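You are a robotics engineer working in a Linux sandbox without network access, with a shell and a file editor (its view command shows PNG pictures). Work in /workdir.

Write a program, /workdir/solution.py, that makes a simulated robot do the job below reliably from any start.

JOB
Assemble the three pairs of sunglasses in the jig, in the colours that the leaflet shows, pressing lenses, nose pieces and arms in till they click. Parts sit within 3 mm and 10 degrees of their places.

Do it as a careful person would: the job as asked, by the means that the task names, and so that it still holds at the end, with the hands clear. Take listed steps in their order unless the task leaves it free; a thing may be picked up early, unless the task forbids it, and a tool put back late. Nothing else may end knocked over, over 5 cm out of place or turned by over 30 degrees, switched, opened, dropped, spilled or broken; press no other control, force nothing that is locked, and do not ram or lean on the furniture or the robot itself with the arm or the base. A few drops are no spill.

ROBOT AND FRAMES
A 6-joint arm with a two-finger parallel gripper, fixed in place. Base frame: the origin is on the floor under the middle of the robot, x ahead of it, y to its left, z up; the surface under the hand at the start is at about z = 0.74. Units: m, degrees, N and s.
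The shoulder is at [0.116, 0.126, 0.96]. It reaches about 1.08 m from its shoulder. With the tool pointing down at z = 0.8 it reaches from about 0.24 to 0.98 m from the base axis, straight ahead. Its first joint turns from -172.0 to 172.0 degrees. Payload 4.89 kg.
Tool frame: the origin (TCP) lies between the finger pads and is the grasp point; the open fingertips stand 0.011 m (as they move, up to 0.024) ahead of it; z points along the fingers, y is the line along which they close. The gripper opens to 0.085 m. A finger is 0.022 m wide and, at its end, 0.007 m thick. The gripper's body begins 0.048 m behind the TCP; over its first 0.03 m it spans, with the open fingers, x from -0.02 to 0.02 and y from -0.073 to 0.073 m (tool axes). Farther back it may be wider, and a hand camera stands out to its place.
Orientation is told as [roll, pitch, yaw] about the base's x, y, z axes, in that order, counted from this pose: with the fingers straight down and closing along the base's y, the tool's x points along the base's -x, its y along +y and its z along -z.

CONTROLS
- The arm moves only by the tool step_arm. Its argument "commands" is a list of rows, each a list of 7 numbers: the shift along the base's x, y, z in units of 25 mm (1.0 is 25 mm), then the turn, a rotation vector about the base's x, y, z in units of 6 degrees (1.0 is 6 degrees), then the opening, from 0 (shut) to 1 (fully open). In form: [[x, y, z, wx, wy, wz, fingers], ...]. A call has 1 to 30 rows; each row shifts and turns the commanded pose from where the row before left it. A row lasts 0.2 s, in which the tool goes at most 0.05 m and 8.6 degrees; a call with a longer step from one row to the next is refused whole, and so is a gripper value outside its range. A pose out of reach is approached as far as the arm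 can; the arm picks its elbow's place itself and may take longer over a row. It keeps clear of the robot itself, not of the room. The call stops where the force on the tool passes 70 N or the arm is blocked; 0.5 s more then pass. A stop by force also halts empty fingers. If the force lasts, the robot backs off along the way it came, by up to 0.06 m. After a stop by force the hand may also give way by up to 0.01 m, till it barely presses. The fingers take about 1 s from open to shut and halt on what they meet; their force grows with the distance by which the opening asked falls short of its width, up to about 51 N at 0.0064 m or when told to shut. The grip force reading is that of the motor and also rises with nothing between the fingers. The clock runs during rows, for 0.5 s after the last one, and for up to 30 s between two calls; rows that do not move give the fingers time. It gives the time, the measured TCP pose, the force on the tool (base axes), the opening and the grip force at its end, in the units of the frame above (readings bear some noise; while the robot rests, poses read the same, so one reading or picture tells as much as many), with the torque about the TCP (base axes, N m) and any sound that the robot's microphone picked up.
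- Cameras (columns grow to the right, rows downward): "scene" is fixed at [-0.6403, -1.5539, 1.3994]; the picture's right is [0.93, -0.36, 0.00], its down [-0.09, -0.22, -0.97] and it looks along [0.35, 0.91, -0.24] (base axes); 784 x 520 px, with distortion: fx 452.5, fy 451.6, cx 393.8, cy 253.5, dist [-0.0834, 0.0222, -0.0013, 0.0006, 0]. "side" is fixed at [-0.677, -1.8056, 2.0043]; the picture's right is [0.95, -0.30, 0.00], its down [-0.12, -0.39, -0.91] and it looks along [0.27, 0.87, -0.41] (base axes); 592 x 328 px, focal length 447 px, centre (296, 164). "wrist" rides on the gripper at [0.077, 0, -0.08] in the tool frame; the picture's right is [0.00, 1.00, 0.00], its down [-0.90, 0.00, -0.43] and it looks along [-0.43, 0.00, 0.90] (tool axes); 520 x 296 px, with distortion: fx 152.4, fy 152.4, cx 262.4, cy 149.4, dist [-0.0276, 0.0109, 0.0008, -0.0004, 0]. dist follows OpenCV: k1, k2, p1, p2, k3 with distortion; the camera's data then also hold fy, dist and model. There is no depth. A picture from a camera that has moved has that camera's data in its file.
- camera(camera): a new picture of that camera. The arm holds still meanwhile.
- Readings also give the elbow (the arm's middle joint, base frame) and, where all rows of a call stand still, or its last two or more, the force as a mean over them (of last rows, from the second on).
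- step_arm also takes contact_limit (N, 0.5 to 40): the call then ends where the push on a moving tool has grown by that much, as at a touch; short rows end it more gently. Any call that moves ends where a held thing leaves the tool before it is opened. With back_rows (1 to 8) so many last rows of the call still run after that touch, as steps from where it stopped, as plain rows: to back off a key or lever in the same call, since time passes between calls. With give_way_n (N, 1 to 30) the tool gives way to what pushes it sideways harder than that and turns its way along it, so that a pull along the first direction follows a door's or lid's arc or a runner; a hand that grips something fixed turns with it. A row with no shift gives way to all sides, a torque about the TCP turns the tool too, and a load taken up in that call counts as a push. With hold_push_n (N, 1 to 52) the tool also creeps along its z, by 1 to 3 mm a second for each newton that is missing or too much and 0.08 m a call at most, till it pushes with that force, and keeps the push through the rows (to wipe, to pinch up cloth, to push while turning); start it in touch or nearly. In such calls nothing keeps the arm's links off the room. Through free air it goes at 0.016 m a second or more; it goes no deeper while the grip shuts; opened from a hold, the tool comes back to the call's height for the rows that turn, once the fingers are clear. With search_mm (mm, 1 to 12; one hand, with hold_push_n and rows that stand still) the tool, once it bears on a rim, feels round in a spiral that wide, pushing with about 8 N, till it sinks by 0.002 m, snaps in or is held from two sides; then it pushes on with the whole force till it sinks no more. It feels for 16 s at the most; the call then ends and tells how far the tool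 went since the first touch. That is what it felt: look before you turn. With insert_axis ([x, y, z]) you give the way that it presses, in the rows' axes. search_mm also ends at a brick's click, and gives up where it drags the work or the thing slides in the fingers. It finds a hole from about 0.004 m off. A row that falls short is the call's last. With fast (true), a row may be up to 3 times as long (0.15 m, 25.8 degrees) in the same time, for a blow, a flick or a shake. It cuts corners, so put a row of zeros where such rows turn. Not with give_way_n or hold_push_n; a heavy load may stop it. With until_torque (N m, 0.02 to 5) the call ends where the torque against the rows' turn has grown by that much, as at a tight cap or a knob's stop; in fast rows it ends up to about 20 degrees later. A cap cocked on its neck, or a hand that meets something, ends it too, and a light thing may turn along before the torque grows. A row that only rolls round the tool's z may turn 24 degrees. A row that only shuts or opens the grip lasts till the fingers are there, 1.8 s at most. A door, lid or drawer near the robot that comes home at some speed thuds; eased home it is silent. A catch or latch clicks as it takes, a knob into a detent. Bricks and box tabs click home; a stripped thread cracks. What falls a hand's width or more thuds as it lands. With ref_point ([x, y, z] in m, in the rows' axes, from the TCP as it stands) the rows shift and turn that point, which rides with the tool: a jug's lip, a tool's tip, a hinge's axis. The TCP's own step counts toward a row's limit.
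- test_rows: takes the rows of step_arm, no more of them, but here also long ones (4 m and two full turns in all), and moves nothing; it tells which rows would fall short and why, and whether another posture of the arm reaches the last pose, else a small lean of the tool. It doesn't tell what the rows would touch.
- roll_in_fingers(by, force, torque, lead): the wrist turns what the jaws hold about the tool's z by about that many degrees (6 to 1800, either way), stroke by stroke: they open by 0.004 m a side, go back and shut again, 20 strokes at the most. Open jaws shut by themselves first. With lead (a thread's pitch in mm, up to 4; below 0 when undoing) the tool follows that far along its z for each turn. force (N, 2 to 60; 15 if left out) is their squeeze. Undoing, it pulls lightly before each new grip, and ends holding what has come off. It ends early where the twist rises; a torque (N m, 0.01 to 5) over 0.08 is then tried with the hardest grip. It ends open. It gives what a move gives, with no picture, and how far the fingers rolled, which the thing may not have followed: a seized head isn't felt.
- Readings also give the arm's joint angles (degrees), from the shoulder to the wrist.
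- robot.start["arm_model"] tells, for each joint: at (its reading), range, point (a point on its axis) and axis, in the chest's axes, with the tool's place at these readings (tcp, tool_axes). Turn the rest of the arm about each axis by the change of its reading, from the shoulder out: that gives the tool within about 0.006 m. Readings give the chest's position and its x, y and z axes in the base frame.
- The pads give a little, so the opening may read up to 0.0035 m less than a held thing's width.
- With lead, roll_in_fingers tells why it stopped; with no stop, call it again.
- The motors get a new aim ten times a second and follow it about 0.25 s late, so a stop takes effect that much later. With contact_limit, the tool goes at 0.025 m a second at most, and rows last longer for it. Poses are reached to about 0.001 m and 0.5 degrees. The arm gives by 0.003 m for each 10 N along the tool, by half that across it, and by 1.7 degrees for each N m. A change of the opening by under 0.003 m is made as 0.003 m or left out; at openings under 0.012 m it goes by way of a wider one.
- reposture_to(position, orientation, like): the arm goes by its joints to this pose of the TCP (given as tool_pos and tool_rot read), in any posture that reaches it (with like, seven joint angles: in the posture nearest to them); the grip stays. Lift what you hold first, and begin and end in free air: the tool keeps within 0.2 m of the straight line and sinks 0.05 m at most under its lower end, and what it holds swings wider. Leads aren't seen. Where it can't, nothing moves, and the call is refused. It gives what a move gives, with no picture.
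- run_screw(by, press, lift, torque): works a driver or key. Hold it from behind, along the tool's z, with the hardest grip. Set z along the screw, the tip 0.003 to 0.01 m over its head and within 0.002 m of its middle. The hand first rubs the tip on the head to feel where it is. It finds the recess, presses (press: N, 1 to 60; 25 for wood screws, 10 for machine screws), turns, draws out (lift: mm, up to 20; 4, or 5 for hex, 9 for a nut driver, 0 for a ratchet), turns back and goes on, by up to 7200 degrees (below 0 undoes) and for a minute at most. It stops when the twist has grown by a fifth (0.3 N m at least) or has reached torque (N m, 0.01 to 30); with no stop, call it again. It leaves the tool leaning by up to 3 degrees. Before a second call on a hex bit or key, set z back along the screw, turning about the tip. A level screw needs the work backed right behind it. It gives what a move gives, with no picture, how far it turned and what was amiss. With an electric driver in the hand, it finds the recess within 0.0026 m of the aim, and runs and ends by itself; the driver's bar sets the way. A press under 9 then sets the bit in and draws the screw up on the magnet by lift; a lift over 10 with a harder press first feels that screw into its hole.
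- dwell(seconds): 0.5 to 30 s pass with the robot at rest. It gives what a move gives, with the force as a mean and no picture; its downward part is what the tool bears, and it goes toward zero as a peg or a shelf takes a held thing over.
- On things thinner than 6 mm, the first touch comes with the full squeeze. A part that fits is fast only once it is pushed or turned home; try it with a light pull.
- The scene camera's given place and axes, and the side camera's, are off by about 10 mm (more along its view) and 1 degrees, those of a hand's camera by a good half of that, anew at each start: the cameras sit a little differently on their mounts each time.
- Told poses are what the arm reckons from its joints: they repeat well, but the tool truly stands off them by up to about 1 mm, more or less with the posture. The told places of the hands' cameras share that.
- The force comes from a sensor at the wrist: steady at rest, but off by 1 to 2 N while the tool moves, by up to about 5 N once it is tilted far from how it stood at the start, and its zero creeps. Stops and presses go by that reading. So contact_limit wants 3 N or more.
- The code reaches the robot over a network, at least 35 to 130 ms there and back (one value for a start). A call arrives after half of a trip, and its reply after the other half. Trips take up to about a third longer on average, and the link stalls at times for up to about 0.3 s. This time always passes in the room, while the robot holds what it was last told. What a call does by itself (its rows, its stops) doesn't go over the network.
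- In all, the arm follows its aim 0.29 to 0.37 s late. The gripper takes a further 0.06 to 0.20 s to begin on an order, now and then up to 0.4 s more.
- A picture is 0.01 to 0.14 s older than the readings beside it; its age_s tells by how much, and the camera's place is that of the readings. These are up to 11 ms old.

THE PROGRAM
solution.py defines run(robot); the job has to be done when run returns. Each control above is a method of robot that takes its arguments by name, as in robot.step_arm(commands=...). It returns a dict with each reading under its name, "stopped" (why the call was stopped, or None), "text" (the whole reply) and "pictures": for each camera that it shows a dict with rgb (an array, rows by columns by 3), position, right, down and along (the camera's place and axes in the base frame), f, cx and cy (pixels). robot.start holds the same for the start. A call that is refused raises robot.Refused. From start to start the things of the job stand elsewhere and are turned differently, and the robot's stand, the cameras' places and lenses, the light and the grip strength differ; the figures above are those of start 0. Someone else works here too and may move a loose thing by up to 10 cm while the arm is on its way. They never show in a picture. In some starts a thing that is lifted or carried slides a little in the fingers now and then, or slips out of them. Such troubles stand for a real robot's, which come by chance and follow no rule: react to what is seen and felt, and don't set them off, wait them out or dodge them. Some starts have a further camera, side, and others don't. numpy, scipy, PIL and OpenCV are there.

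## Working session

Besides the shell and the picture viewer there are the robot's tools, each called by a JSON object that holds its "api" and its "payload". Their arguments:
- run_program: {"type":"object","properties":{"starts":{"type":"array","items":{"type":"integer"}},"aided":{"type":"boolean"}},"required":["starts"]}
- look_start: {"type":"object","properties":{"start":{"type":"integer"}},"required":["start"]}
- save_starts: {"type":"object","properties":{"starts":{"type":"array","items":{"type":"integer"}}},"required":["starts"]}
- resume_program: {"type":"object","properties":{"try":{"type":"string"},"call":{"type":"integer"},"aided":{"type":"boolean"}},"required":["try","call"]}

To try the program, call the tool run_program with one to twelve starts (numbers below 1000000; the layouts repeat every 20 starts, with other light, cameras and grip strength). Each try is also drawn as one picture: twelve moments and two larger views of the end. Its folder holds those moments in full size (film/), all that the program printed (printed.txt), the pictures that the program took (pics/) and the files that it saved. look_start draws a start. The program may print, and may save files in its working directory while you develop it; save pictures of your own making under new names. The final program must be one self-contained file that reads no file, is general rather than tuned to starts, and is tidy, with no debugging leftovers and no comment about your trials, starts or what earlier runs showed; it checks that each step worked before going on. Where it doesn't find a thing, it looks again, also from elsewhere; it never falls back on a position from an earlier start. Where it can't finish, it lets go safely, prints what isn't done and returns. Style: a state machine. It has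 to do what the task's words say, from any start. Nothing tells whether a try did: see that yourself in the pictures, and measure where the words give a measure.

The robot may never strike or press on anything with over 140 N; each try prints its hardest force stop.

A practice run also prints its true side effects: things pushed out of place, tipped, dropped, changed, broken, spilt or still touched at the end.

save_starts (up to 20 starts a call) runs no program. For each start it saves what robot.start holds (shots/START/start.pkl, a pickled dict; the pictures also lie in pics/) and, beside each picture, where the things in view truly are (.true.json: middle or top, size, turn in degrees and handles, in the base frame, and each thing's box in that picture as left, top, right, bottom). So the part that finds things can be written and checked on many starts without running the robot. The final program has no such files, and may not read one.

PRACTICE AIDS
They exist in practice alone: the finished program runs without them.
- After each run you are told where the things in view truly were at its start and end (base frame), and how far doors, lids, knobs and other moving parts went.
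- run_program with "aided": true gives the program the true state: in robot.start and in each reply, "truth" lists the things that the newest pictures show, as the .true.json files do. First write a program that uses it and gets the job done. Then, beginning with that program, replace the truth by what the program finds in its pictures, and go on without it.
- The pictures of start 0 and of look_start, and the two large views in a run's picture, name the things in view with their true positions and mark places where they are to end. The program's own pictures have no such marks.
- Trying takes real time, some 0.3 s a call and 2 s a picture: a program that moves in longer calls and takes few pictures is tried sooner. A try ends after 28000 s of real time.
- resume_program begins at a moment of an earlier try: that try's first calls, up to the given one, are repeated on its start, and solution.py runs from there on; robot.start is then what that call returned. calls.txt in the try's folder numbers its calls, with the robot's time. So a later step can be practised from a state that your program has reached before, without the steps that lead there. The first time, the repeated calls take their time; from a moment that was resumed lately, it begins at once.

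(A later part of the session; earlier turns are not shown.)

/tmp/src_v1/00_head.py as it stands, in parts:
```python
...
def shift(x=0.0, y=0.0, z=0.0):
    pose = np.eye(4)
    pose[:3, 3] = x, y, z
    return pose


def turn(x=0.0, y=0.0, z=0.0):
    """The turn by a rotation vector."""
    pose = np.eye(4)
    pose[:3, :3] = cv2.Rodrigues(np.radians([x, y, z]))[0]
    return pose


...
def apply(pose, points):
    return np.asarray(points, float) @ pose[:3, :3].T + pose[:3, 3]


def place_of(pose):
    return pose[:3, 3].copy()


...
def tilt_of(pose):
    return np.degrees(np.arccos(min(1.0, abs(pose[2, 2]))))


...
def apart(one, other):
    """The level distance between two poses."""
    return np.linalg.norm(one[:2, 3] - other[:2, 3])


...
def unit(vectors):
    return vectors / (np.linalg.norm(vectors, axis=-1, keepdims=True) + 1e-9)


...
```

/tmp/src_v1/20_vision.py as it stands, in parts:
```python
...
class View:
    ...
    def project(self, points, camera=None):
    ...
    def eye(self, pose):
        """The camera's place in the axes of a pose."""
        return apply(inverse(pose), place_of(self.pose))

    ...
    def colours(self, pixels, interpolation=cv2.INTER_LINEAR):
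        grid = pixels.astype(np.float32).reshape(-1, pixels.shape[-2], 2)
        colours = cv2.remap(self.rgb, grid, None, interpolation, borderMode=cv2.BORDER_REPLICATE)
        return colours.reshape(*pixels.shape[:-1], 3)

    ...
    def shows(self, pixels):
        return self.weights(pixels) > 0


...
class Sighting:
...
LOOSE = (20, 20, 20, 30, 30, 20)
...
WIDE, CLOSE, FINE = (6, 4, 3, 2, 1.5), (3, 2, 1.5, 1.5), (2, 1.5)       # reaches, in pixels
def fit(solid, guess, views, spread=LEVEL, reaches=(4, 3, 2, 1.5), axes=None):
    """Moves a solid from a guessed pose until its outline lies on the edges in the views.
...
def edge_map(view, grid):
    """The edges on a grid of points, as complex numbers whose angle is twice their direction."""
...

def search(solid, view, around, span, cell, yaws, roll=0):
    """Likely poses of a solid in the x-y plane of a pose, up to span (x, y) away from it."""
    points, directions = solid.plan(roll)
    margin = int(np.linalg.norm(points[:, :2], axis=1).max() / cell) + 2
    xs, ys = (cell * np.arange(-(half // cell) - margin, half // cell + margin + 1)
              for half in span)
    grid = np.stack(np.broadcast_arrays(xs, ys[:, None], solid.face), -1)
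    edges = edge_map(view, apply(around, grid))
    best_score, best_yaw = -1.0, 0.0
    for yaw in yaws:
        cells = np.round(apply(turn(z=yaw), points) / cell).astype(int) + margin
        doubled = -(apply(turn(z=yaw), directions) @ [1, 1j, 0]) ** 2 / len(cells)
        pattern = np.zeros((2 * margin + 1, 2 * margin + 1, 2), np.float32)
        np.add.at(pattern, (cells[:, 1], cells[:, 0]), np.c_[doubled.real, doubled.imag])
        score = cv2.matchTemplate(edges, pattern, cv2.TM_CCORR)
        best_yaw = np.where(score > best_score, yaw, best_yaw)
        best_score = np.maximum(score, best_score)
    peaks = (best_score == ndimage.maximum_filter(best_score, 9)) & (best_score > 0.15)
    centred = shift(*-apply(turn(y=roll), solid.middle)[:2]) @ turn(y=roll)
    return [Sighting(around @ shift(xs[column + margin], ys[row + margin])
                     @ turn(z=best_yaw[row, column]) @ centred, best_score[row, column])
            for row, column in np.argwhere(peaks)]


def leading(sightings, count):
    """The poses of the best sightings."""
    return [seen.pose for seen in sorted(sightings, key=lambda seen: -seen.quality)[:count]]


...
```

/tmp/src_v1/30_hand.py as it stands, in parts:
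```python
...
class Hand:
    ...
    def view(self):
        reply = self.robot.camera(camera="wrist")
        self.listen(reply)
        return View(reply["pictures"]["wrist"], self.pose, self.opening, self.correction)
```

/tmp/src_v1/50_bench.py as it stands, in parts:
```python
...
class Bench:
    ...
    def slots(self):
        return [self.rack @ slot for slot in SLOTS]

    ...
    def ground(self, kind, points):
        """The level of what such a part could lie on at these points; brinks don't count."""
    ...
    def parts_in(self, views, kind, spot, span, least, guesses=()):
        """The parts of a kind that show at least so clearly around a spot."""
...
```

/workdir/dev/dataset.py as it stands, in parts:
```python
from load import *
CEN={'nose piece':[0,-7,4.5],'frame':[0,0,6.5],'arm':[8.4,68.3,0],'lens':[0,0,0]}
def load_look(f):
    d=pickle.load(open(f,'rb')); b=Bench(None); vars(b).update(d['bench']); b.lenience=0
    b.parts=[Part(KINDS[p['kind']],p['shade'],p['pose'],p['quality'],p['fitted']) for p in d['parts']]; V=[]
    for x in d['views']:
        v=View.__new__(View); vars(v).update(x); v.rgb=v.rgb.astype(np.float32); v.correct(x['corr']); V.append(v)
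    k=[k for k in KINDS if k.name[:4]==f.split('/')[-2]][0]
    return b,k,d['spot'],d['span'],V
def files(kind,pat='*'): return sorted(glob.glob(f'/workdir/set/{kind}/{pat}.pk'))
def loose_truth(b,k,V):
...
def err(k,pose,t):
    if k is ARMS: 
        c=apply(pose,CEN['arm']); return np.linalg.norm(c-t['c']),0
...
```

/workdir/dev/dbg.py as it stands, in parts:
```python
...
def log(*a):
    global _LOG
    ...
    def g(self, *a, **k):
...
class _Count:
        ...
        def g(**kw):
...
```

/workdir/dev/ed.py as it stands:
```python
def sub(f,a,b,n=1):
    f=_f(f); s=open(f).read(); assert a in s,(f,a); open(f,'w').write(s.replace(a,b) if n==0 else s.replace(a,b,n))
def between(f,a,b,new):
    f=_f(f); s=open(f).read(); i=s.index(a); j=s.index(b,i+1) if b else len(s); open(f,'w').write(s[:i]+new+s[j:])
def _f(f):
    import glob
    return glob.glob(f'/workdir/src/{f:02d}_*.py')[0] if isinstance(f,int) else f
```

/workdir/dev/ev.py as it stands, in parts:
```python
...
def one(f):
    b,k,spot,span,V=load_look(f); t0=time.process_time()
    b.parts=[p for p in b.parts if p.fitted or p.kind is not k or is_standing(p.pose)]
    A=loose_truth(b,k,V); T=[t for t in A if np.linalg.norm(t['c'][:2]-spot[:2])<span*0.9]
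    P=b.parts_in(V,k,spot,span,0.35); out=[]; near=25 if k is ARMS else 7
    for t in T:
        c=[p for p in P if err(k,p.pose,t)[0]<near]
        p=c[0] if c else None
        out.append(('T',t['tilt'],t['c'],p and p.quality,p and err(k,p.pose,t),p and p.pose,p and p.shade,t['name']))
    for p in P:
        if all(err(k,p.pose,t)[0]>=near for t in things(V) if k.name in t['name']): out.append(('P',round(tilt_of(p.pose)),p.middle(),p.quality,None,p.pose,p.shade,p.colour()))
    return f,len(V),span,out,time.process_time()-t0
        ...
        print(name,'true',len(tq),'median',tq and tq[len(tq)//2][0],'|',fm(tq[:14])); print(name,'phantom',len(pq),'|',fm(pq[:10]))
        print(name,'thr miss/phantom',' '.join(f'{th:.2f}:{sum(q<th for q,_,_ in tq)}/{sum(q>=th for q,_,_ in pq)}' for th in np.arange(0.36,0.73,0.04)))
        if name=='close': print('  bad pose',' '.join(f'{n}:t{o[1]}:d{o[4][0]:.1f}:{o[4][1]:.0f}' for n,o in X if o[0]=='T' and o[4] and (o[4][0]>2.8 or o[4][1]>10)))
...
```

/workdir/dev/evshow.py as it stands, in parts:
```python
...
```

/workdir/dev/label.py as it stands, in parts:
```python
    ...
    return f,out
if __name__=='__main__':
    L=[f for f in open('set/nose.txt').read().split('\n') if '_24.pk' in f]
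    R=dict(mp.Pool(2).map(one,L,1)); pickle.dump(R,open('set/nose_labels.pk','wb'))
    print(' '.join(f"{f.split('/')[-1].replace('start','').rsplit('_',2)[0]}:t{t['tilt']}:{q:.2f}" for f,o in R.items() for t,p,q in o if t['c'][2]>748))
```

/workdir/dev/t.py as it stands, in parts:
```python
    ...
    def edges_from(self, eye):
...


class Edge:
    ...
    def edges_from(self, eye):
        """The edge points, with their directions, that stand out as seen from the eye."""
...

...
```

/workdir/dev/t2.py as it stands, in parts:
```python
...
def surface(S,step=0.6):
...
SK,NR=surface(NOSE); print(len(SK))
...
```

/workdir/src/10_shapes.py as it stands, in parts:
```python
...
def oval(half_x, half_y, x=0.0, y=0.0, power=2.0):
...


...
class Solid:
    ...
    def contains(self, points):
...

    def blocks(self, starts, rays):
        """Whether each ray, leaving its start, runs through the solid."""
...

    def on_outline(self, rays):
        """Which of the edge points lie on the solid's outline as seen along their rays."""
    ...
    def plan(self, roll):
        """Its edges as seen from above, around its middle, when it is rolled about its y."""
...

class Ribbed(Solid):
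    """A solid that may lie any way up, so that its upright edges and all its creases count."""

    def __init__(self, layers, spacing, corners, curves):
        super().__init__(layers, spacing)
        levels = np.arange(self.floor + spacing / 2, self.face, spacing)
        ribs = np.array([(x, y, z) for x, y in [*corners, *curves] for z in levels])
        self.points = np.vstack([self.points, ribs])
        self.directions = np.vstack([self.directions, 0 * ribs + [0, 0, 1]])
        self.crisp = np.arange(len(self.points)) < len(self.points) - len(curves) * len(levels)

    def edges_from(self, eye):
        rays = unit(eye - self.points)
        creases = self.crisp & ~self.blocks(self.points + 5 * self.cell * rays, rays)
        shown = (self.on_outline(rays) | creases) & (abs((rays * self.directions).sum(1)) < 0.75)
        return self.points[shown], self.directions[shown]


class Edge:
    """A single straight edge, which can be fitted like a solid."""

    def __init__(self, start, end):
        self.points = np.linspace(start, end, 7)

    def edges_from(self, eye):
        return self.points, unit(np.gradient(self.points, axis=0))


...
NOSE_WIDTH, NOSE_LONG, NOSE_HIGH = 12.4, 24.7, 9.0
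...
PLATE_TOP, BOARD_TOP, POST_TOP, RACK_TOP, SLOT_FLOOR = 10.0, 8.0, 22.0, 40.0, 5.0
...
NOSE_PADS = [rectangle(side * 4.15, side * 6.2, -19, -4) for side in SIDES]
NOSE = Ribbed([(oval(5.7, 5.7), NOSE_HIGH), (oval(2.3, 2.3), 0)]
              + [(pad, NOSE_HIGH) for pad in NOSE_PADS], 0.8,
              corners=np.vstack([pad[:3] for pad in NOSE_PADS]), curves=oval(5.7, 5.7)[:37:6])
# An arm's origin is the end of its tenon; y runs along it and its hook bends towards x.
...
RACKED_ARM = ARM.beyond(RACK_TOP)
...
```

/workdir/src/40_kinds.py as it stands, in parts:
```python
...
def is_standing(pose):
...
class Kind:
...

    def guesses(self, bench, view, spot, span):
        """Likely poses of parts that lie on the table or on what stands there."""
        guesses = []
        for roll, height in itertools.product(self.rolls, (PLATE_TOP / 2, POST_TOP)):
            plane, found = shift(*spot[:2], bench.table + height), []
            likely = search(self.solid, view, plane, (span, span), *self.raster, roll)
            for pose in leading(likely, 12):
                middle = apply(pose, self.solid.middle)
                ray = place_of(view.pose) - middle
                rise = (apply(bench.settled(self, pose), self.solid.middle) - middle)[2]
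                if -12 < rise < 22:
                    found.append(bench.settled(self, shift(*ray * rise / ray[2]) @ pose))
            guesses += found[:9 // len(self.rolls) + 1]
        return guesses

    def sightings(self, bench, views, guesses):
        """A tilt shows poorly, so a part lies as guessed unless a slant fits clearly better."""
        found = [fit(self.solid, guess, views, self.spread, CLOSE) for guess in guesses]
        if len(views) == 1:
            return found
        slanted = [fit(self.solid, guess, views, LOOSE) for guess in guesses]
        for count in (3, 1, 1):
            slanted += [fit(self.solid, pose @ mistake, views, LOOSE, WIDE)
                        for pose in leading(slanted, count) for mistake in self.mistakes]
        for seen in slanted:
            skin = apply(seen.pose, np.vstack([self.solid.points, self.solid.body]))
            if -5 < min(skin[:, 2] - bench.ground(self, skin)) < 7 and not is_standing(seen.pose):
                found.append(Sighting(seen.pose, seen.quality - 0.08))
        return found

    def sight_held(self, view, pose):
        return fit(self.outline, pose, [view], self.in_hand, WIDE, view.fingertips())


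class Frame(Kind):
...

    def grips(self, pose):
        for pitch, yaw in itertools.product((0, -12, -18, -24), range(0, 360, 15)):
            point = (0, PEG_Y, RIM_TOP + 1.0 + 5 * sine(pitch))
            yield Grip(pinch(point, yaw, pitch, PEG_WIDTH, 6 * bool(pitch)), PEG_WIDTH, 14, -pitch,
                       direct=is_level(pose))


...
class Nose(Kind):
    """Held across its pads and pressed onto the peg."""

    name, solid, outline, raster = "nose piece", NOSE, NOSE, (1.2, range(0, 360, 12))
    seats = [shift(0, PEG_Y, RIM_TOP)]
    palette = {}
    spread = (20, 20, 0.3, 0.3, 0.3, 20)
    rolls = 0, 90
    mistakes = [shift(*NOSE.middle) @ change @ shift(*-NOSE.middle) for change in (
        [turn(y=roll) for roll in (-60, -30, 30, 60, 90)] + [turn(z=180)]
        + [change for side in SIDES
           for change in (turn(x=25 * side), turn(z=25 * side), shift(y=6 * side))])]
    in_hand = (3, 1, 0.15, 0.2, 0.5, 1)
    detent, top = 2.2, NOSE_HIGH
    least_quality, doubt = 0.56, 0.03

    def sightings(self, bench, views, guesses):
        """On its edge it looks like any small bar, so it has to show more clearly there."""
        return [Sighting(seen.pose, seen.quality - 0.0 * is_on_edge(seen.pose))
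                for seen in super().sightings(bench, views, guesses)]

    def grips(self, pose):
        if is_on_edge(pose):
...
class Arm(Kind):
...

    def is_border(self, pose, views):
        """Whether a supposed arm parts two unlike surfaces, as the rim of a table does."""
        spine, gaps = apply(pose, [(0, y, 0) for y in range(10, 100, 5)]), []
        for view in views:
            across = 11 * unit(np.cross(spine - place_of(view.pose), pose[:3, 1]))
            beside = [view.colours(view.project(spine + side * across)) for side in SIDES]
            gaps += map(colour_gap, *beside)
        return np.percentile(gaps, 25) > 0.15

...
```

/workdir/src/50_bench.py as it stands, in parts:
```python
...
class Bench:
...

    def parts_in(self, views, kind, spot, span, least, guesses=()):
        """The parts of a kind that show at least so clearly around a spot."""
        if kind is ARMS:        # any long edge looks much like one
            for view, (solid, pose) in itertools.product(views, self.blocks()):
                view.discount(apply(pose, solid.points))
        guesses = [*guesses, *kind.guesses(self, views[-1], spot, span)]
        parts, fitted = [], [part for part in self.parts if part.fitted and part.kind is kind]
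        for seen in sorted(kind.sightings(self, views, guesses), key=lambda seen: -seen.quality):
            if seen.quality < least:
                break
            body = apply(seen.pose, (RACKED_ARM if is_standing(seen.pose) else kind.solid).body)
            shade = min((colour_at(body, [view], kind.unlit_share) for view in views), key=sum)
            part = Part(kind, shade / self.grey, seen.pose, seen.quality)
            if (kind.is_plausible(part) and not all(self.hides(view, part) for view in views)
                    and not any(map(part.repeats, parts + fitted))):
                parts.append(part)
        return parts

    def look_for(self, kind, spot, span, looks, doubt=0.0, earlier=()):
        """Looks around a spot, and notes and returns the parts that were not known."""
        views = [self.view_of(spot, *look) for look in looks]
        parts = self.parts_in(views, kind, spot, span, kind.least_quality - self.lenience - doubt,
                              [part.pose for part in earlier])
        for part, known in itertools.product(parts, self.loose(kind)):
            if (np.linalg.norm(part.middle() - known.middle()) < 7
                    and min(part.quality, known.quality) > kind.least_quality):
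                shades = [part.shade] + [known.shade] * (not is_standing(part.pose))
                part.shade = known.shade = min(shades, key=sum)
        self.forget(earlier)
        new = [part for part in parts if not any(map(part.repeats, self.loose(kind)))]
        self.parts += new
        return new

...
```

```bash
cd /workdir && cat > dev/t4.py <<'E'
from dataset import *
import multiprocessing as mp
cv2.setNumThreads(1)
@functools.cache
def edges_along(*ray): return NOSE.edges_from(1e4*np.array(ray))
def pattern_of(cells, directions, margin):
    cells=np.round(cells).astype(int)+margin
    doubled = -(directions @ [1, 1j]) ** 2 / len(cells)
    pattern = np.zeros((2 * margin + 1, 2 * margin + 1, 2), np.float32)
    np.add.at(pattern, (cells[:, 1], cells[:, 0]), np.c_[doubled.real, doubled.imag])
    return pattern
TURNS=[turn(z=y)@turn(x=p)@turn(y=r) for y in range(0,360,10) for p in (-18,0,18) for r in range(-60,91,30)]
def tumble(solid,views,spot,span,cell=1.0):
    margin=int(20/cell); heights=np.arange(-10,10.1,2)
    n=int((span+10)/cell)
    xs=cell*np.arange(-n-margin,n+margin+1)
    grid=spot+np.stack(np.broadcast_arrays(xs,xs[:,None],0),-1)
    maps=[edge_map(v,grid) for v in views]; rays=[unit(place_of(v.pose)-spot) for v in views]
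    found=[]
    for T in TURNS:
        score=0
        for edges,ray in zip(maps,rays):
            p,d=edges_along(*np.round(3*ray@T[:3,:3]))
            flat=np.eye(3)[:2]-np.outer(ray[:2]/ray[2],[0,0,1])
            s=cv2.matchTemplate(edges,pattern_of(apply(T,p-solid.middle)@flat.T/cell,unit(apply(T,d)@flat.T),margin),cv2.TM_CCORR)
            score=score+np.array([np.roll(s,np.round(h*ray[1::-1]/ray[2]/cell).astype(int),(0,1)) for h in heights])
        k,r,c=np.unravel_index(score.argmax(),score.shape)
        found.append(Sighting(shift(*spot+[xs[c+margin],xs[r+margin],heights[k]])@T@shift(*-solid.middle),score.max()/len(views)))
    return found
LAB=pickle.load(open('set/nose_labels.pk','rb'))
def perr(a,b):
    return min(np.linalg.norm(apply(a@f,NOSE.points)-apply(b,NOSE.points),axis=1).mean() for f in (np.eye(4),shift(z=9)@turn(y=180)))
def one(f):
    b,k,spot,span,V=load_look(f); t0=time.process_time()
    G=leading(tumble(NOSE,V,np.r_[spot[:2],b.table+14],span),20); t1=time.process_time()-t0
    S=[fit(NOSE,g,V,LOOSE,CLOSE) for g in G]
    return f,[(s.pose,s.quality) for s in S],t1
def nm(f): return f.split('/')[-1].replace('start','').rsplit('_',2)[0]
if __name__=='__main__':
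    R=mp.Pool(2).map(one,list(LAB),1); pickle.dump(R,open('/tmp/t4.pk','wb')); print('cpu',np.mean([r[2] for r in R]))
    for f,S,_ in R:
        for t,p,q in LAB[f]:
            if p is None: print(nm(f),'nolabel'); continue
            e=[perr(s,p) for s,_ in S]; bi=np.argmax([q for _,q in S]); first=next((i for i,x in enumerate(e) if x<1.5),None)
            if e[bi]>1.5 or first>2: print(nm(f),t['tilt'],round(q,2),'best',round(S[bi][1],2),round(e[bi],1),'first',first,end=' | ')
E
export OMP_NUM_THREADS=1 OPENBLAS_NUM_THREADS=1 PYTHONPATH=$PYTHONPATH:dev; time python dev/t4.py
```

```text
cpu 2.5660958130927143
030_13_238 0 0.64 best 0.65 36.3 first 5 | 030_13_298 0 0.66 best 0.65 0.3 first 16 | 030_13_301 0 0.66 best 0.68 7.2 first 8 | 033_16_311 0 0.82 best 0.83 0.2 first 4 | 036_21_162 18 0.79 best 0.68 2.7 first None | 036_21_165 18 0.76 best 0.65 40.7 first None | 036_23_155 5 0.64 best 0.63 0.5 first 3 | 040_41_152 19 0.74 best 0.77 0.9 first 5 | 040_41_155 19 0.76 best 0.76 1.5 first 10 | 040_41_164 90 0.75 best 0.75 0.1 first 7 | 040_41_167 90 0.7 best 0.7 0.3 first 5 | 040_42_139 0 0.75 best 0.82 0.2 first 3 | 040_42_142 0 0.82 best 0.82 0.0 first 3 | 040_43_144 180 0.68 best 0.71 8.5 first 3 | 040_43_156 0 0.64 best 0.65 0.3 first 5 | 040_46_151 160 0.7 best 0.64 7.0 first None | 040_46_154 160 0.66 best 0.67 8.9 first 4 | 040_46_160 1 0.81 best 0.82 0.3 first 3 | 040_47_183 70 0.44 best 0.58 3.9 first None | 040_47_186 70 0.51 best 0.65 35.9 first 11 | 040_47_195 28 0.58 best 0.58 29.0 first None | 040_47_198 28 0.55 best 0.61 32.4 first None | 036_38_157 0 0.85 best 0.86 0.2 first 3 | 036_38_175 0 0.85 best 0.85 0.1 first 3 | 
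real	4m25.398s
user	8m41.415s
sys	0m0.182s
```

```bash
cd /workdir && cat > dev/t5.py <<'E'
from t2 import *
from t4 import LAB,nm,perr
rng=np.random.default_rng(0)
D=unit(np.array([d for d in itertools.product((-1,0,1),repeat=3) if any(d)],float))
VIS=np.array([np.maximum(NR@d,0)*~NOSE.blocks(SK,np.tile(d,(len(SK),1))) for d in D]).T   # lit from each direction
AO=VIS.sum(1)/VIS.sum(1).max()
def feats(view,pose,sig=0.8,cov=0.75):
    rays=unit(view.eye(pose)-SK); facing=(rays*NR).sum(1); k=np.flatnonzero(facing>0); k=k[~NOSE.blocks(SK[k],rays[k])]
    px=view.project(apply(pose,SK[k])); up=NR[k]@pose[2,:3]; w=facing[k]
    probe=np.unique(np.round(px),axis=0)
    K=np.exp(-cdist(probe,px,'sqeuclidean')/(2*sig**2))*w
    cover=K.sum(1); ok=(cover>cov*np.percentile(cover,80))&view.shows(probe)
    u=D@pose[2,:3]
    F=np.c_[up.clip(0),AO[k],VIS[k]@u.clip(0)/4,VIS[k]@(u>0.05)/5,VIS[k]@(u+0.5).clip(0)/6,w,up.clip(0,.55),NR[k]@pose[:2,:3].T]
    return (K@F/cover[:,None])[ok],view.colours(probe[ok]) if ok.any() else None
if __name__=='__main__':
  A=[];X=[];Y=[]
  for f,o in LAB.items():
    for t,p,q in o:
        if p is None: continue
        b,k,spot,span,V=load_look(f); r=[]
        for v in V:
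            F,c=feats(v,p)
            if len(F)<20: continue
            lum=c.mean(1); r.append([np.corrcoef(F[:,i],lum)[0,1] for i in range(7)])
            wt=(3 if tilt_of(p)>10 else 1)/np.sqrt(len(F)); X.append((F-F.mean(0))*wt); Y.append((lum/lum.mean()-1)*wt)
        A.append([tilt_of(p),*np.mean(r,0)])
  A=np.array(A); print(A[A[:,0]<10].mean(0)); print(A[A[:,0]>10][np.argsort(A[A[:,0]>10,0])])
  X=np.vstack(X);Y=np.concatenate(Y)
  for cols in ([0],[1],[2],[3],[4],[0,1],[2,5],[3,5],[4,5],[0,1,5],[1,6,5],range(7)):
    c,res=np.linalg.lstsq(X[:,cols],Y,rcond=None)[:2]; print(list(cols),c,np.sqrt(1-res/(Y@Y)))
E
export OMP_NUM_THREADS=1 OPENBLAS_NUM_THREADS=1 PYTHONPATH=$PYTHONPATH:dev; time python dev/t5.py
```

```text
3612
[2.29 0.84 0.59 0.84 0.84 0.84 0.8  0.82]
[[14.36  0.89  0.73  0.89  0.87  0.89  0.8   0.88]
 [16.33  0.88  0.72  0.91  0.9   0.91  0.83  0.87]
 [16.84  0.93  0.64  0.94  0.9   0.93  0.92  0.9 ]
 [16.94  0.6   0.66  0.64  0.71  0.68  0.52  0.59]
 [17.49  0.8   0.65  0.86  0.85  0.88  0.42  0.75]
 [19.82  0.63  0.75  0.67  0.7   0.71  0.24  0.61]
 [20.07  0.81  0.73  0.84  0.87  0.86  0.65  0.78]
 [20.49  0.83  0.61  0.86  0.85  0.86  0.49  0.8 ]
 [28.14 -0.03  0.79  0.34  0.47  0.48  0.1   0.07]
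 [29.22  0.27  0.88  0.62  0.72  0.74  0.04  0.29]
 [30.62  0.4   0.75  0.61  0.63  0.66  0.29  0.48]
 [31.53  0.42  0.8   0.65  0.68  0.71  0.42  0.5 ]
 [33.71  0.05  0.83  0.49  0.49  0.62  0.09  0.29]
 [34.68  0.35  0.7   0.6   0.63  0.66  0.23  0.39]
 [66.83  0.14  0.49  0.49  0.53  0.51  0.27  0.05]
 [69.65  0.41  0.33  0.57  0.52  0.54  0.5   0.43]
 [86.42  0.71  0.49  0.81  0.82  0.78  0.66  0.56]
 [88.05  0.59  0.41  0.7   0.66  0.68  0.64  0.58]
 [88.14  0.74  0.56  0.86  0.86  0.87  0.66  0.58]
 [89.14  0.56  0.63  0.75  0.75  0.78  0.47  0.52]
 [89.26  0.55  0.49  0.74  0.71  0.73  0.44  0.54]
 [89.69  0.59  0.65  0.81  0.8   0.82  0.33  0.61]]
[0] [0.87] [0.69]
[1] [1.31] [0.63]
[2] [1.02] [0.76]
[3] [0.89] [0.76]
[4] [0.99] [0.78]
[0, 1] [0.66 0.87] [0.79]
[2, 5] [ 1.03 -0.02] [0.76]
[3, 5] [0.86 0.09] [0.76]
[4, 5] [0.98 0.03] [0.78]
[0, 1, 5] [0.64 0.87 0.04] [0.79]
[1, 6, 5] [0.89 1.2  0.1 ] [0.8]
[0, 1, 2, 3, 4, 5, 6] [-0.11  0.78  0.43 -0.2   0.05  0.07  1.04] [0.8]
real	0m2.215s
user	0m2.087s
sys	0m0.080s
```

```bash
cd /workdir && cat > dev/t6.py <<'E'
from t4 import *
from t2 import surface
SK,NR=surface(NOSE,0.9)
D=unit(np.array([d for d in itertools.product((-1,0,1),repeat=3) if any(d)],float))
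def exposure(d): return np.maximum(NR@d,0)*~NOSE.blocks(SK,np.tile(d,(len(SK),1)))
@functools.cache
def expo(*d): return exposure(unit(np.array(d)))
VIS=np.array([exposure(d) for d in D]).T
def likeness(view,pose,grey,q=6):
    w=expo(*np.round(q*unit(view.eye(pose)))); k=w>0
    light=VIS[k]@(D@pose[2,:3]+0.5).clip(0); px=view.project(apply(pose,SK[k]))
    probe=px[::3]; K=np.exp(-cdist(probe,px,'sqeuclidean')/1.3)*w[k]; cover=K.sum(1)
    ok=(cover>0.75*np.percentile(cover,80))&view.shows(probe)
    if ok.sum()<10: return np.full(2,np.nan)
    c=view.colours(probe[ok])/grey
    return np.array([np.corrcoef((K@light/cover)[ok],c.mean(1))[0,1],np.log(c+0.1).std(1).mean()])
def one(f):
    b,k,spot,span,V=load_look(f); 
    G=sorted(tumble(NOSE,V,np.r_[spot[:2],b.table+14],span),key=lambda s:-s.quality)[:400]; t0=time.process_time()
    L=np.array([np.nanmean([likeness(v,g.pose,b.grey,3) for v in V],0) for g in G]); t1=time.process_time()-t0
    return f,[g.pose for g in G],np.c_[[g.quality for g in G],L],t1
if __name__=='__main__':
    print(len(SK))
    F=[f for f in LAB if any(t['c'][2]>748 for t,_,_ in LAB[f])]
    R=mp.Pool(2).map(one,F,1); pickle.dump(R,open('/tmp/t6.pk','wb')); print('cpu',np.mean([r[3] for r in R]))
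E
cat > dev/t7.py <<'E'
from t4 import *
R=pickle.load(open('/tmp/t6.pk','rb')); E=[]
for f,P,X,_ in R:
    for t,p,q in LAB[f]:
        E.append((nm(f),np.array([perr(g,p) for g in P]),np.nan_to_num(X)))
print('min err',[(n,e.min().round(1)) for n,e,_ in E if e.min()>2])
for a,c in ((0,0),(0.1,0),(0.2,0),(0.3,0),(0.1,2),(0.2,2),(0.2,4),(0.3,4),(0.5,4)):
    rk=[(n,int(np.argmax(e[np.argsort(-(X[:,0]+a*X[:,1]-c*X[:,2]))]<max(2.5,e.min()+.1)))) for n,e,X in E]
    print(a,c,[x for x in rk if x[1]>4])
E
export OMP_NUM_THREADS=1 OPENBLAS_NUM_THREADS=1 PYTHONPATH=$PYTHONPATH:dev; time python dev/t6.py 2>&1 | grep -v Warn; python dev/t7.py
```

```text
3612
1528
cpu 0.8505302239019604
min err [('036_21_165', np.float64(2.2)), ('040_41_155', np.float64(2.2)), ('040_41_164', np.float64(2.3)), ('040_41_167', np.float64(2.1)), ('040_42_148', np.float64(2.3)), ('040_46_163', np.float64(2.3)), ('040_47_183', np.float64(2.8))]
0 0 [('030_13_238', 5), ('030_13_298', 16), ('030_13_301', 8), ('036_21_162', 149), ('036_21_165', 20), ('037_27_153', 7), ('040_41_152', 5), ('040_41_164', 7), ('040_41_167', 5), ('040_43_144', 30), ('040_43_156', 5), ('040_47_186', 11), ('040_47_195', 87), ('040_47_198', 132)]
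0.1 0 [('030_13_298', 5), ('036_21_162', 53), ('040_43_144', 11), ('040_47_186', 10), ('040_47_195', 18), ('040_47_198', 34)]
0.2 0 [('036_21_162', 13), ('040_43_144', 8), ('040_47_186', 11), ('040_47_192', 7)]
0.3 0 [('036_21_162', 8), ('037_31_164', 5), ('040_43_144', 6), ('040_46_166', 6), ('040_47_186', 15), ('040_47_192', 10)]
0.1 2 [('036_21_162', 23), ('040_43_144', 7), ('040_47_198', 23)]
0.2 2 [('036_21_162', 9), ('040_43_144', 5)]
0.2 4 [('036_21_162', 8), ('040_47_186', 5)]
0.3 4 [('036_21_162', 6), ('040_47_186', 5)]
0.5 4 [('036_21_162', 5), ('040_47_186', 7), ('040_47_192', 7)]
real	1m38.742s
user	3m10.627s
sys	0m0.164s
```

```bash
cd /workdir && cp -r src /tmp/src_v1b && cat > dev/t.py <<'E'
from ed import *
between(10,'class Ribbed(Solid):','class Edge:','''class Sculpted(Solid):
    """A small solid that may lie any way up, so that all its creases and its faces' shades count."""

    ALL_ROUND = [way for way in itertools.product((-1, 0, 1), repeat=3) if any(way)]

    def __init__(self, layers, spacing, corners, curves):
        super().__init__(layers, spacing)
        levels = np.arange(self.floor + spacing / 2, self.face, spacing)
        ribs = np.array([(x, y, z) for x, y in [*corners, *curves] for z in levels])
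        self.points = np.vstack([self.points, ribs])
        self.directions = np.vstack([self.directions, 0 * ribs + [0, 0, 1]])
        self.crisp = np.arange(len(self.points)) < len(self.points) - len(curves) * len(levels)
        ranges = [np.arange(min(axis) - 1, max(axis) + 1, 0.9) for axis in self.points.T]
        grid = np.stack(np.meshgrid(*ranges, indexing="ij"), -1)
        inside = self.contains(grid)
        inward = np.stack(np.gradient(ndimage.gaussian_filter(1.0 * inside, 0.8)), -1)
        skin = ndimage.binary_dilation(inside) & ~inside
        self.skin, self.normals = grid[skin], -unit(inward[skin])
        self.openness = np.array([self.exposure(way) for way in self.ALL_ROUND]).T

    def bearing(self, eye):
        return tuple(np.round(5 * unit(eye - self.middle)))

    @functools.cache
    def exposure(self, way):
        """How squarely each point of its skin lies open to a direction."""
        ray = unit(np.array(way))
        return np.maximum(self.normals @ ray, 0) * ~self.blocks(self.skin, ray[None])

    def shades(self, up):
        """How much light from above reaches each point of its skin."""
        return self.openness @ np.maximum(unit(np.array(self.ALL_ROUND)) @ up + 0.5, 0)

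    @functools.cache
    def edges_along(self, way):
        rays = unit(np.array([way]))
        creases = self.crisp & ~self.blocks(self.points + 5 * self.cell * rays, rays)
        shown = (self.on_outline(rays) | creases) & (abs(self.directions @ rays[0]) < 0.75)
        return self.points[shown], self.directions[shown]

    def edges_from(self, eye):
        return self.edges_along(self.bearing(eye))


''')
sub(10,'''NOSE = Ribbed([(oval(5.7, 5.7), NOSE_HIGH), (oval(2.3, 2.3), 0)]
              + [(pad, NOSE_HIGH) for pad in NOSE_PADS], 0.8,
              corners''','''NOSE = Sculpted([(oval(5.7, 5.7), NOSE_HIGH), (oval(2.3, 2.3), 0)]
                + [(pad, NOSE_HIGH) for pad in NOSE_PADS], 0.8,
                corners''')
between(20,'def search(solid','def leading','''def match(edges, cells, directions, margin):
    """How well an outline agrees with an edge map, wherever it is put within the map's margin."""
    cells = np.round(cells).astype(int) + margin
    doubled = -(directions[:, :2] @ [1, 1j]) ** 2 / len(cells)
    pattern = np.zeros((2 * margin + 1, 2 * margin + 1, 2), np.float32)
    np.add.at(pattern, (cells[:, 1], cells[:, 0]), np.c_[doubled.real, doubled.imag])
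    return cv2.matchTemplate(edges, pattern, cv2.TM_CCORR)


def search(solid, view, around, span, cell, yaws, roll=0):
    """Likely poses of a solid in the x-y plane of a pose, up to span (x, y) away from it."""
    points, directions = solid.plan(roll)
    margin = int(np.linalg.norm(points[:, :2], axis=1).max() / cell) + 2
    xs, ys = (cell * np.arange(-(half // cell) - margin, half // cell + margin + 1)
              for half in span)
    grid = np.stack(np.broadcast_arrays(xs, ys[:, None], solid.face), -1)
    edges = edge_map(view, apply(around, grid))
    best_score, best_yaw = -1.0, 0.0
    for yaw in yaws:
        turned = turn(z=yaw)
        score = match(edges, apply(turned, points) / cell, apply(turned, directions), margin)
        best_yaw = np.where(score > best_score, yaw, best_yaw)
        best_score = np.maximum(score, best_score)
    peaks = (best_score == ndimage.maximum_filter(best_score, 9)) & (best_score > 0.15)
    centred = shift(*-apply(turn(y=roll), solid.middle)[:2]) @ turn(y=roll)
    return [Sighting(around @ shift(xs[column + margin], ys[row + margin])
                     @ turn(z=best_yaw[row, column]) @ centred, best_score[row, column])
            for row, column in np.argwhere(peaks)]


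def search_space(solid, views, spot, span, turns):
    """For each turn of a small solid, its likeliest place around a spot by all the views."""
    margin, rises = int(solid.radius) + 1, np.arange(-10, 11, 2)
    steps = np.arange(-span - margin, span + margin + 1)
    maps = [edge_map(view, spot + np.stack(np.broadcast_arrays(steps, steps[:, None], 0), -1))
            for view in views]
    for turned in turns:
        pose, score = turned @ shift(*-solid.middle), 0
        for view, edges in zip(views, maps):
            points, directions = solid.edges_from(view.eye(shift(*spot) @ pose))
            x, y, z = place_of(view.pose) - spot
            cast = np.array([[1, 0], [0, 1], [-x / z, -y / z]])
            level = match(edges, (apply(pose, points) @ cast).clip(-margin, margin),
                          unit(apply(turned, directions) @ cast), margin)
            score += np.array([np.roll(level, (round(rise * y / z), round(rise * x / z)), (0, 1))
                               for rise in rises]) / len(views)
        layer, row, column = np.unravel_index(score.argmax(), score.shape)
        yield Sighting(shift(*spot + [column - span, row - span, rises[layer]]) @ pose, score.max())


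''')
open(ed_f:='/workdir/src/20_vision.py','a').write('''

def shading(solid, pose, view, grey):
    """How well a picture follows the shades of a grey solid, and how far it is from grey there."""
    facing = solid.exposure(solid.bearing(view.eye(pose)))
    pixels = view.project(apply(pose, solid.skin[facing > 0]))
    probes = pixels[::3]
    blur = np.exp(-cdist(probes, pixels, "sqeuclidean") / 1.3) * facing[facing > 0]
    cover = blur.sum(1)
    inner = (cover > 0.75 * np.percentile(cover, 80)) & view.shows(probes)
    if inner.sum() < 10:
        return 0.0, 0.0
    expected = (blur @ solid.shades(pose[2, :3])[facing > 0] / cover)[inner]
    colours = view.colours(probes[inner]) / grey
    agreement = unit(expected - expected.mean()) @ unit(colours.mean(1) - colours.mean())
    return agreement, np.log(colours + 0.1).std(1).mean()
''')
between(40,'    def sightings(self, bench, views, guesses):\n        """A tilt','        for seen in slanted:','''    def slants(self, bench, views, spot, span, guesses):
        """Fits that are free to tilt."""
        slanted = [fit(self.solid, guess, views, LOOSE) for guess in guesses]
        for count in (3, 1, 1):
            slanted += [fit(self.solid, pose @ mistake, views, LOOSE, WIDE)
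                        for pose in leading(slanted, count) for mistake in self.mistakes]
        return slanted

    def credit(self, bench, views, pose):
        """What speaks for a pose or against it, besides the edges."""
        return 0.0

    def sightings(self, bench, views, spot, span, earlier):
        """A tilt shows poorly, so a part lies as guessed unless a slant fits clearly better."""
        guesses = earlier + self.guesses(bench, views[-1], spot, span)
        found = [fit(self.solid, guess, views, self.spread, CLOSE) for guess in guesses]
''')
sub(40,'        for seen in slanted:','        for seen in self.slants(bench, views, spot, span, guesses) if len(views) > 1 else ():')
sub(40,'''seen.quality - 0.08))
        return found
''','''seen.quality - 0.08))
        return [self.credited(bench, views, seen) for seen in found]
''')
sub(40,'''    def credit(self, bench, views, pose):
        """What speaks for a pose or against it, besides the edges."""
        return 0.0
''','''    def credited(self, bench, views, seen):
        """A sighting, with what speaks for or against it besides the edges."""
        return seen
''')
between(40,'    def sightings(self, bench, views, guesses):\n        """Its curved','    def sight_held','''    def credited(self, bench, views, seen):
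        """Its curved face can feign a slight tilt."""
        return Sighting(seen.pose, seen.quality - 0.06 * (0.8 < tilt_of(seen.pose) < 8))

''')
between(40,'    mistakes = [shift(*NOSE.middle)','    in_hand = (3, 1, 0.15','')
between(40,'    def sightings(self, bench, views, guesses):\n        """On its edge','    def grips','''    TURNS = [turn(z=yaw) @ turn(x=nod) @ turn(y=roll)
             for yaw in range(0, 360, 10) for nod in (-18, 0, 18) for roll in range(-60, 91, 30)]

    def slants(self, bench, views, spot, span, guesses):
        """On a frame it can lie in any attitude, so all of them are tried."""
        found = search_space(NOSE, views, np.r_[spot[:2], bench.table + 14], min(span + 10, 55),
                             self.TURNS)
        likely = leading([self.credited(bench, views, seen) for seen in found], 24)
        return [fit(NOSE, guess, views, LOOSE, CLOSE) for guess in guesses + likely]

    def credited(self, bench, views, seen):
        """Its edges are like those of any small bar, but it is grey and has its own shades."""
        agreement, tinge = np.mean([shading(NOSE, seen.pose, view, bench.grey)
                                    for view in views], axis=0)
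        return Sighting(seen.pose, seen.quality + 0.3 * (agreement - 0.8) - 4 * (tinge - 0.015))

''')
between(40,'    def guesses(self, bench, view, spot, span):\n        racked','    def is_border','''    def sightings(self, bench, views, spot, span, earlier):
        """A racked one shows poorly, but there is nothing to mistake it for."""
        guesses = [pose for pose in earlier if is_standing(pose)] + [
            slot @ shift(y=17) @ turn(x, 0, z) @ shift(y=-17) for x in (-3, 0, 3) for z in (-2, 2)
            for slot in bench.slots() if apart(slot, shift(*spot)) < span + 20]
        fits = [fit(RACKED_ARM, guess, views, (0.3, 0.3, 0, 2, 2, 2), CLOSE) for guess in guesses]
        racked = [Sighting(seen.pose, seen.quality + 0.2) for seen in fits]
        if spot[2] > bench.table + RACK_TOP + 15:
            return racked
        lying = [pose for pose in earlier if not is_standing(pose)]
        return racked + super().sightings(bench, views, spot, span, lying)

    def credited(self, bench, views, seen):
        return Sighting(seen.pose, seen.quality - 0.15 * self.is_border(seen.pose, views))

''')
sub(50,'least, guesses=()):','least, earlier=()):')
sub(50,'''        guesses = [*guesses, *kind.guesses(self, views[-1], spot, span)]
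''','''        sightings = kind.sightings(self, views, spot, span, [part.pose for part in earlier])
''')
sub(50,'sorted(kind.sightings(self, views, guesses), key','sorted(sightings, key')
sub(50,'''        parts = self.parts_in(views, kind, spot, span, kind.least_quality - self.lenience - doubt,
                              [part.pose for part in earlier])
''','''        least = kind.least_quality - self.lenience - doubt
        parts = self.parts_in(views, kind, spot, span, least, earlier)
''')
E
export OMP_NUM_THREADS=1 OPENBLAS_NUM_THREADS=1 PYTHONPATH=$PYTHONPATH:dev; python dev/t.py && sed -i 's/span,0.35)/span,0.2)/; s/np.arange(0.36,0.73,0.04)/np.arange(0.28,0.73,0.04)/' dev/ev.py && time python dev/ev.py nose _24.pk
```

```text
close true 74 median 0.7 | 0.31:040_47_183:t70 0.37:040_47_186:t70 0.38:040_47_198:t28 0.39:030_13_238:t0 0.40:040_47_195:t28 0.48:036_23_155:t5 0.48:040_43_147:t180 0.49:036_23_141:t5 0.51:036_21_174:t0 0.51:036_23_152:t5 0.51:040_47_189:t1 0.52:040_43_144:t180 0.52:040_46_151:t160 0.53:040_43_150:t87
close phantom 61 | 0.87:033_15_302:t0 0.82:033_15_296:t0 0.81:033_15_311:t0 0.38:040_42_142:t60 0.36:036_39_059:t90 0.34:039_110_211:t90 0.33:039_110_175:t73 0.32:039_110_045:t90 0.31:037_28_048:t90 0.28:039_110_070:t75
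close thr miss/phantom 0.28:0/11 0.32:1/8 0.36:1/5 0.40:4/3 0.44:5/3 0.48:5/3 0.52:11/3 0.56:17/3 0.60:24/3 0.64:30/3 0.68:34/3 0.72:41/3
  bad pose 036_21_174:t0:d3.9:24 040_41_155:t19:d1.4:19 040_47_183:t70:d2.0:11 040_47_186:t70:d3.0:17
far true 0 median [] | 
far phantom 0 | 
far thr miss/phantom 0.28:0/0 0.32:0/0 0.36:0/0 0.40:0/0 0.44:0/0 0.48:0/0 0.52:0/0 0.56:0/0 0.60:0/0 0.64:0/0 0.68:0/0 0.72:0/0
cpu 5.6 7.2
real	7m7.397s
user	14m4.153s
sys	0m0.543s
```

```bash
cd /workdir && cat > dev/t.py <<'E'
from ed import *
sub(40,'''            if -5 < min(skin[:, 2] - bench.ground(self, skin)) < 7 and not is_standing(seen.pose):
''','''            gap = np.percentile(skin[:, 2] - bench.ground(self, skin), 2)
            if -5 < gap < 8 and not is_standing(seen.pose):
''')
E
export OMP_NUM_THREADS=1 OPENBLAS_NUM_THREADS=1 PYTHONPATH=$PYTHONPATH:dev; python dev/t.py && cp /tmp/ev.pk /tmp/ev_close.pk && time python dev/ev.py nose '_130.pk|036_start21_174'
```

```text
close true 1 median 0.73 | 0.73:036_21_174:t0
close phantom 0 | 
close thr miss/phantom 0.28:0/0 0.32:0/0 0.36:0/0 0.40:0/0 0.44:0/0 0.48:0/0 0.52:0/0 0.56:0/0 0.60:0/0 0.64:0/0 0.68:0/0 0.72:0/0
  bad pose 
far true 75 median 0.69 | 0.00:030_12_046:t0 0.00:040_41_147:t30 0.00:040_41_149:t30 0.00:040_46_146:t33 0.00:040_46_148:t33 0.00:040_47_178:t28 0.21:040_47_180:t28 0.39:040_115_131:t5 0.39:040_47_178:t70 0.49:040_41_036:t0 0.50:030_13_291:t0 0.51:040_47_180:t70 0.52:036_21_036:t0 0.52:040_43_139:t0
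far phantom 84 | 0.54:036_23_265:t90 0.52:040_43_141:t90 0.46:040_41_149:t74 0.43:040_41_147:t51 0.42:040_43_139:t27 0.41:037_31_047:t90 0.41:030_13_042:t90 0.40:040_115_131:t81 0.40:037_33_033:t90 0.40:037_28_053:t90
far thr miss/phantom 0.28:7/57 0.32:7/35 0.36:7/23 0.40:9/12 0.44:9/3 0.48:9/2 0.52:12/2 0.56:17/0 0.60:22/0 0.64:32/0 0.68:34/0 0.72:43/0
cpu 2.5 6.6
real	1m48.415s
user	3m29.136s
sys	0m0.416s
```

```bash
cd /workdir && cat > dev/t.py <<'E'
from ed import *
between(40,'        """A racked one shows poorly','    def credited(self, bench, views, seen):\n        return Sighting(seen.pose, seen.quality - 0.15','''        """A racked one shows poorly, but there is nothing to mistake it for."""
        if spot[2] < bench.table + RACK_TOP + 15:
            return super().sightings(bench, views, spot, span, earlier)
        guesses = [slot @ shift(y=17) @ turn(x, 0, z) @ shift(y=-17)
                   for x in (-3, 0, 3) for z in (-2, 2)
                   for slot in bench.slots() if apart(slot, shift(*spot)) < span + 20]
        fits = [fit(RACKED_ARM, guess, views, (0.3, 0.3, 0, 2, 2, 2), CLOSE)
                for guess in filter(is_standing, earlier + guesses)]
        return [Sighting(seen.pose, seen.quality + 0.2) for seen in fits]

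''')
sub(40,'least_quality, doubt = 0.56, 0.03','least_quality, doubt = 0.42, 0.04')
E
cat > dev/t8.py <<'E'
from dataset import *
import random
random.seed(0); a=[];n=[]
for f in files('arm'):
    b,k,spot,span,V=load_look(f)
    if spot[2]>795: continue
    T=[t for t in loose_truth(b,k,V) if np.linalg.norm(t['c'][:2]-spot[:2])<span*0.9 and t['c'][2]<800]
    (a if T else n).append(f)
print(len(a),len(n),sum('_24' in f[-7:] for f in a),sum('_24' in f[-7:] for f in n))
far=[f for f in n if '_130' in f]
open('set/arm.txt','w').write('\n'.join(a+[f for f in n if '_24.pk' in f]+random.sample(far,min(40,len(far)))))
E
export OMP_NUM_THREADS=1 OPENBLAS_NUM_THREADS=1 PYTHONPATH=$PYTHONPATH:dev; python dev/t.py && python dev/t8.py && sed -i "s/<span\*0.9\]/<span*0.9 and t['c'][2]<800]/" dev/ev.py && sed -i 's/span,0.2)/span,k.least_quality-0.22)/; s/np.arange(0.28,0.73,0.04)/np.arange(-0.16,0.2,0.04)+load_look(L[0])[1].least_quality/' dev/ev.py && time python dev/ev.py arm
```

```text
47 83 38 14
close true 38 median 0.81 | 0.66:039_110_245:t90 0.73:037_27_215:t95 0.76:030_12_193:t95 0.76:030_13_376:t90 0.77:030_12_170:t94 0.77:037_26_170:t90 0.78:030_13_349:t90 0.78:030_13_356:t90 0.78:030_13_364:t90 0.78:030_13_368:t90 0.78:037_26_163:t90 0.78:037_26_198:t90 0.79:030_12_173:t94 0.79:030_13_352:t90
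close phantom 4 | 0.85:036_21_207:t7 0.77:036_21_210:t5 0.77:030_13_360:t8 0.49:039_110_436:t84
close thr miss/phantom 0.52:0/3 0.56:0/3 0.60:0/3 0.64:0/3 0.68:1/3 0.72:1/3 0.76:4/3 0.80:15/1 0.84:30/1
  bad pose 
far true 9 median 0.69 | 0.59:037_26_158:t90 0.61:030_12_167:t94 0.66:030_12_225:t90 0.69:033_16_339:t90 0.69:039_110_281:t90 0.72:037_27_209:t95 0.75:039_110_246:t90 0.78:037_26_188:t90 0.84:030_12_136:t83
far phantom 11 | 0.91:036_21_204:t0 0.85:033_16_330:t0 0.70:030_13_413:t11 0.68:037_27_196:t18 0.67:037_27_196:t32 0.66:037_27_196:t18 0.64:030_13_424:t11 0.58:039_110_261:t18 0.56:036_21_204:t5 0.53:039_110_286:t69
far thr miss/phantom 0.52:0/10 0.56:0/9 0.60:1/7 0.64:2/6 0.68:3/4 0.72:6/2 0.76:7/2 0.80:8/2 0.84:9/2
cpu 3.8 5.8
real	3m14.159s
user	6m23.294s
sys	0m0.265s
```

```bash
cd /workdir && PYTHONPATH=$PYTHONPATH:dev python dev/evshow.py T039_110_245 P036_21_207 P030_13_360 T037_26_158 T030_12_167 P033_16_330 P030_13_413 P037_27_196 P030_13_424 P039_110_261
```

```text
T 039_110_245 0.66 90 [0.7 0. ] [ 583.5  -511.39  742.1 ] yaw 106.9 tilt 0.0 [0.17 0.16 0.15]
P 036_21_207 0.85 7 None [ 667.59 -184.92  743.95] yaw 64.5 tilt 6.5 [1.37 1.36 1.31]
P 030_13_360 0.77 8 None [ 616.72 -281.76  744.34] yaw 75.4 tilt 8.5 [1.45 1.43 1.35]
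T 037_26_158 0.59 90 [5.2 0. ] [ 526.66 -346.03  757.73] yaw 135.5 tilt 10.9 [0.49 0.5  0.49]
T 030_12_167 0.61 94 [1.2 0. ] [ 617.2  -374.04  752.36] yaw 52.0 tilt 5.0 [1.5  1.57 1.61]
P 033_16_330 0.85 0 None [ 638.73 -259.46  742.1 ] yaw 95.5 tilt 0.0 [1.58 1.58 1.52]
P 030_13_413 0.7 11 None [ 850.64 -144.33  742.31] yaw 112.8 tilt 11.4 [0.24 0.25 0.21]
P 037_27_196 0.68 18 None [ 720.79 -524.8   743.15] yaw 18.0 tilt 18.3 [0.77 0.24 0.21]
P 030_13_424 0.64 11 None [660.56 -36.01 752.32] yaw 102.1 tilt 10.5 [0.87 0.85 0.78]
P 039_110_261 0.58 18 None [ 756.59 -680.42  743.13] yaw 2.8 tilt 18.2 [0.96 0.91 0.77]
```

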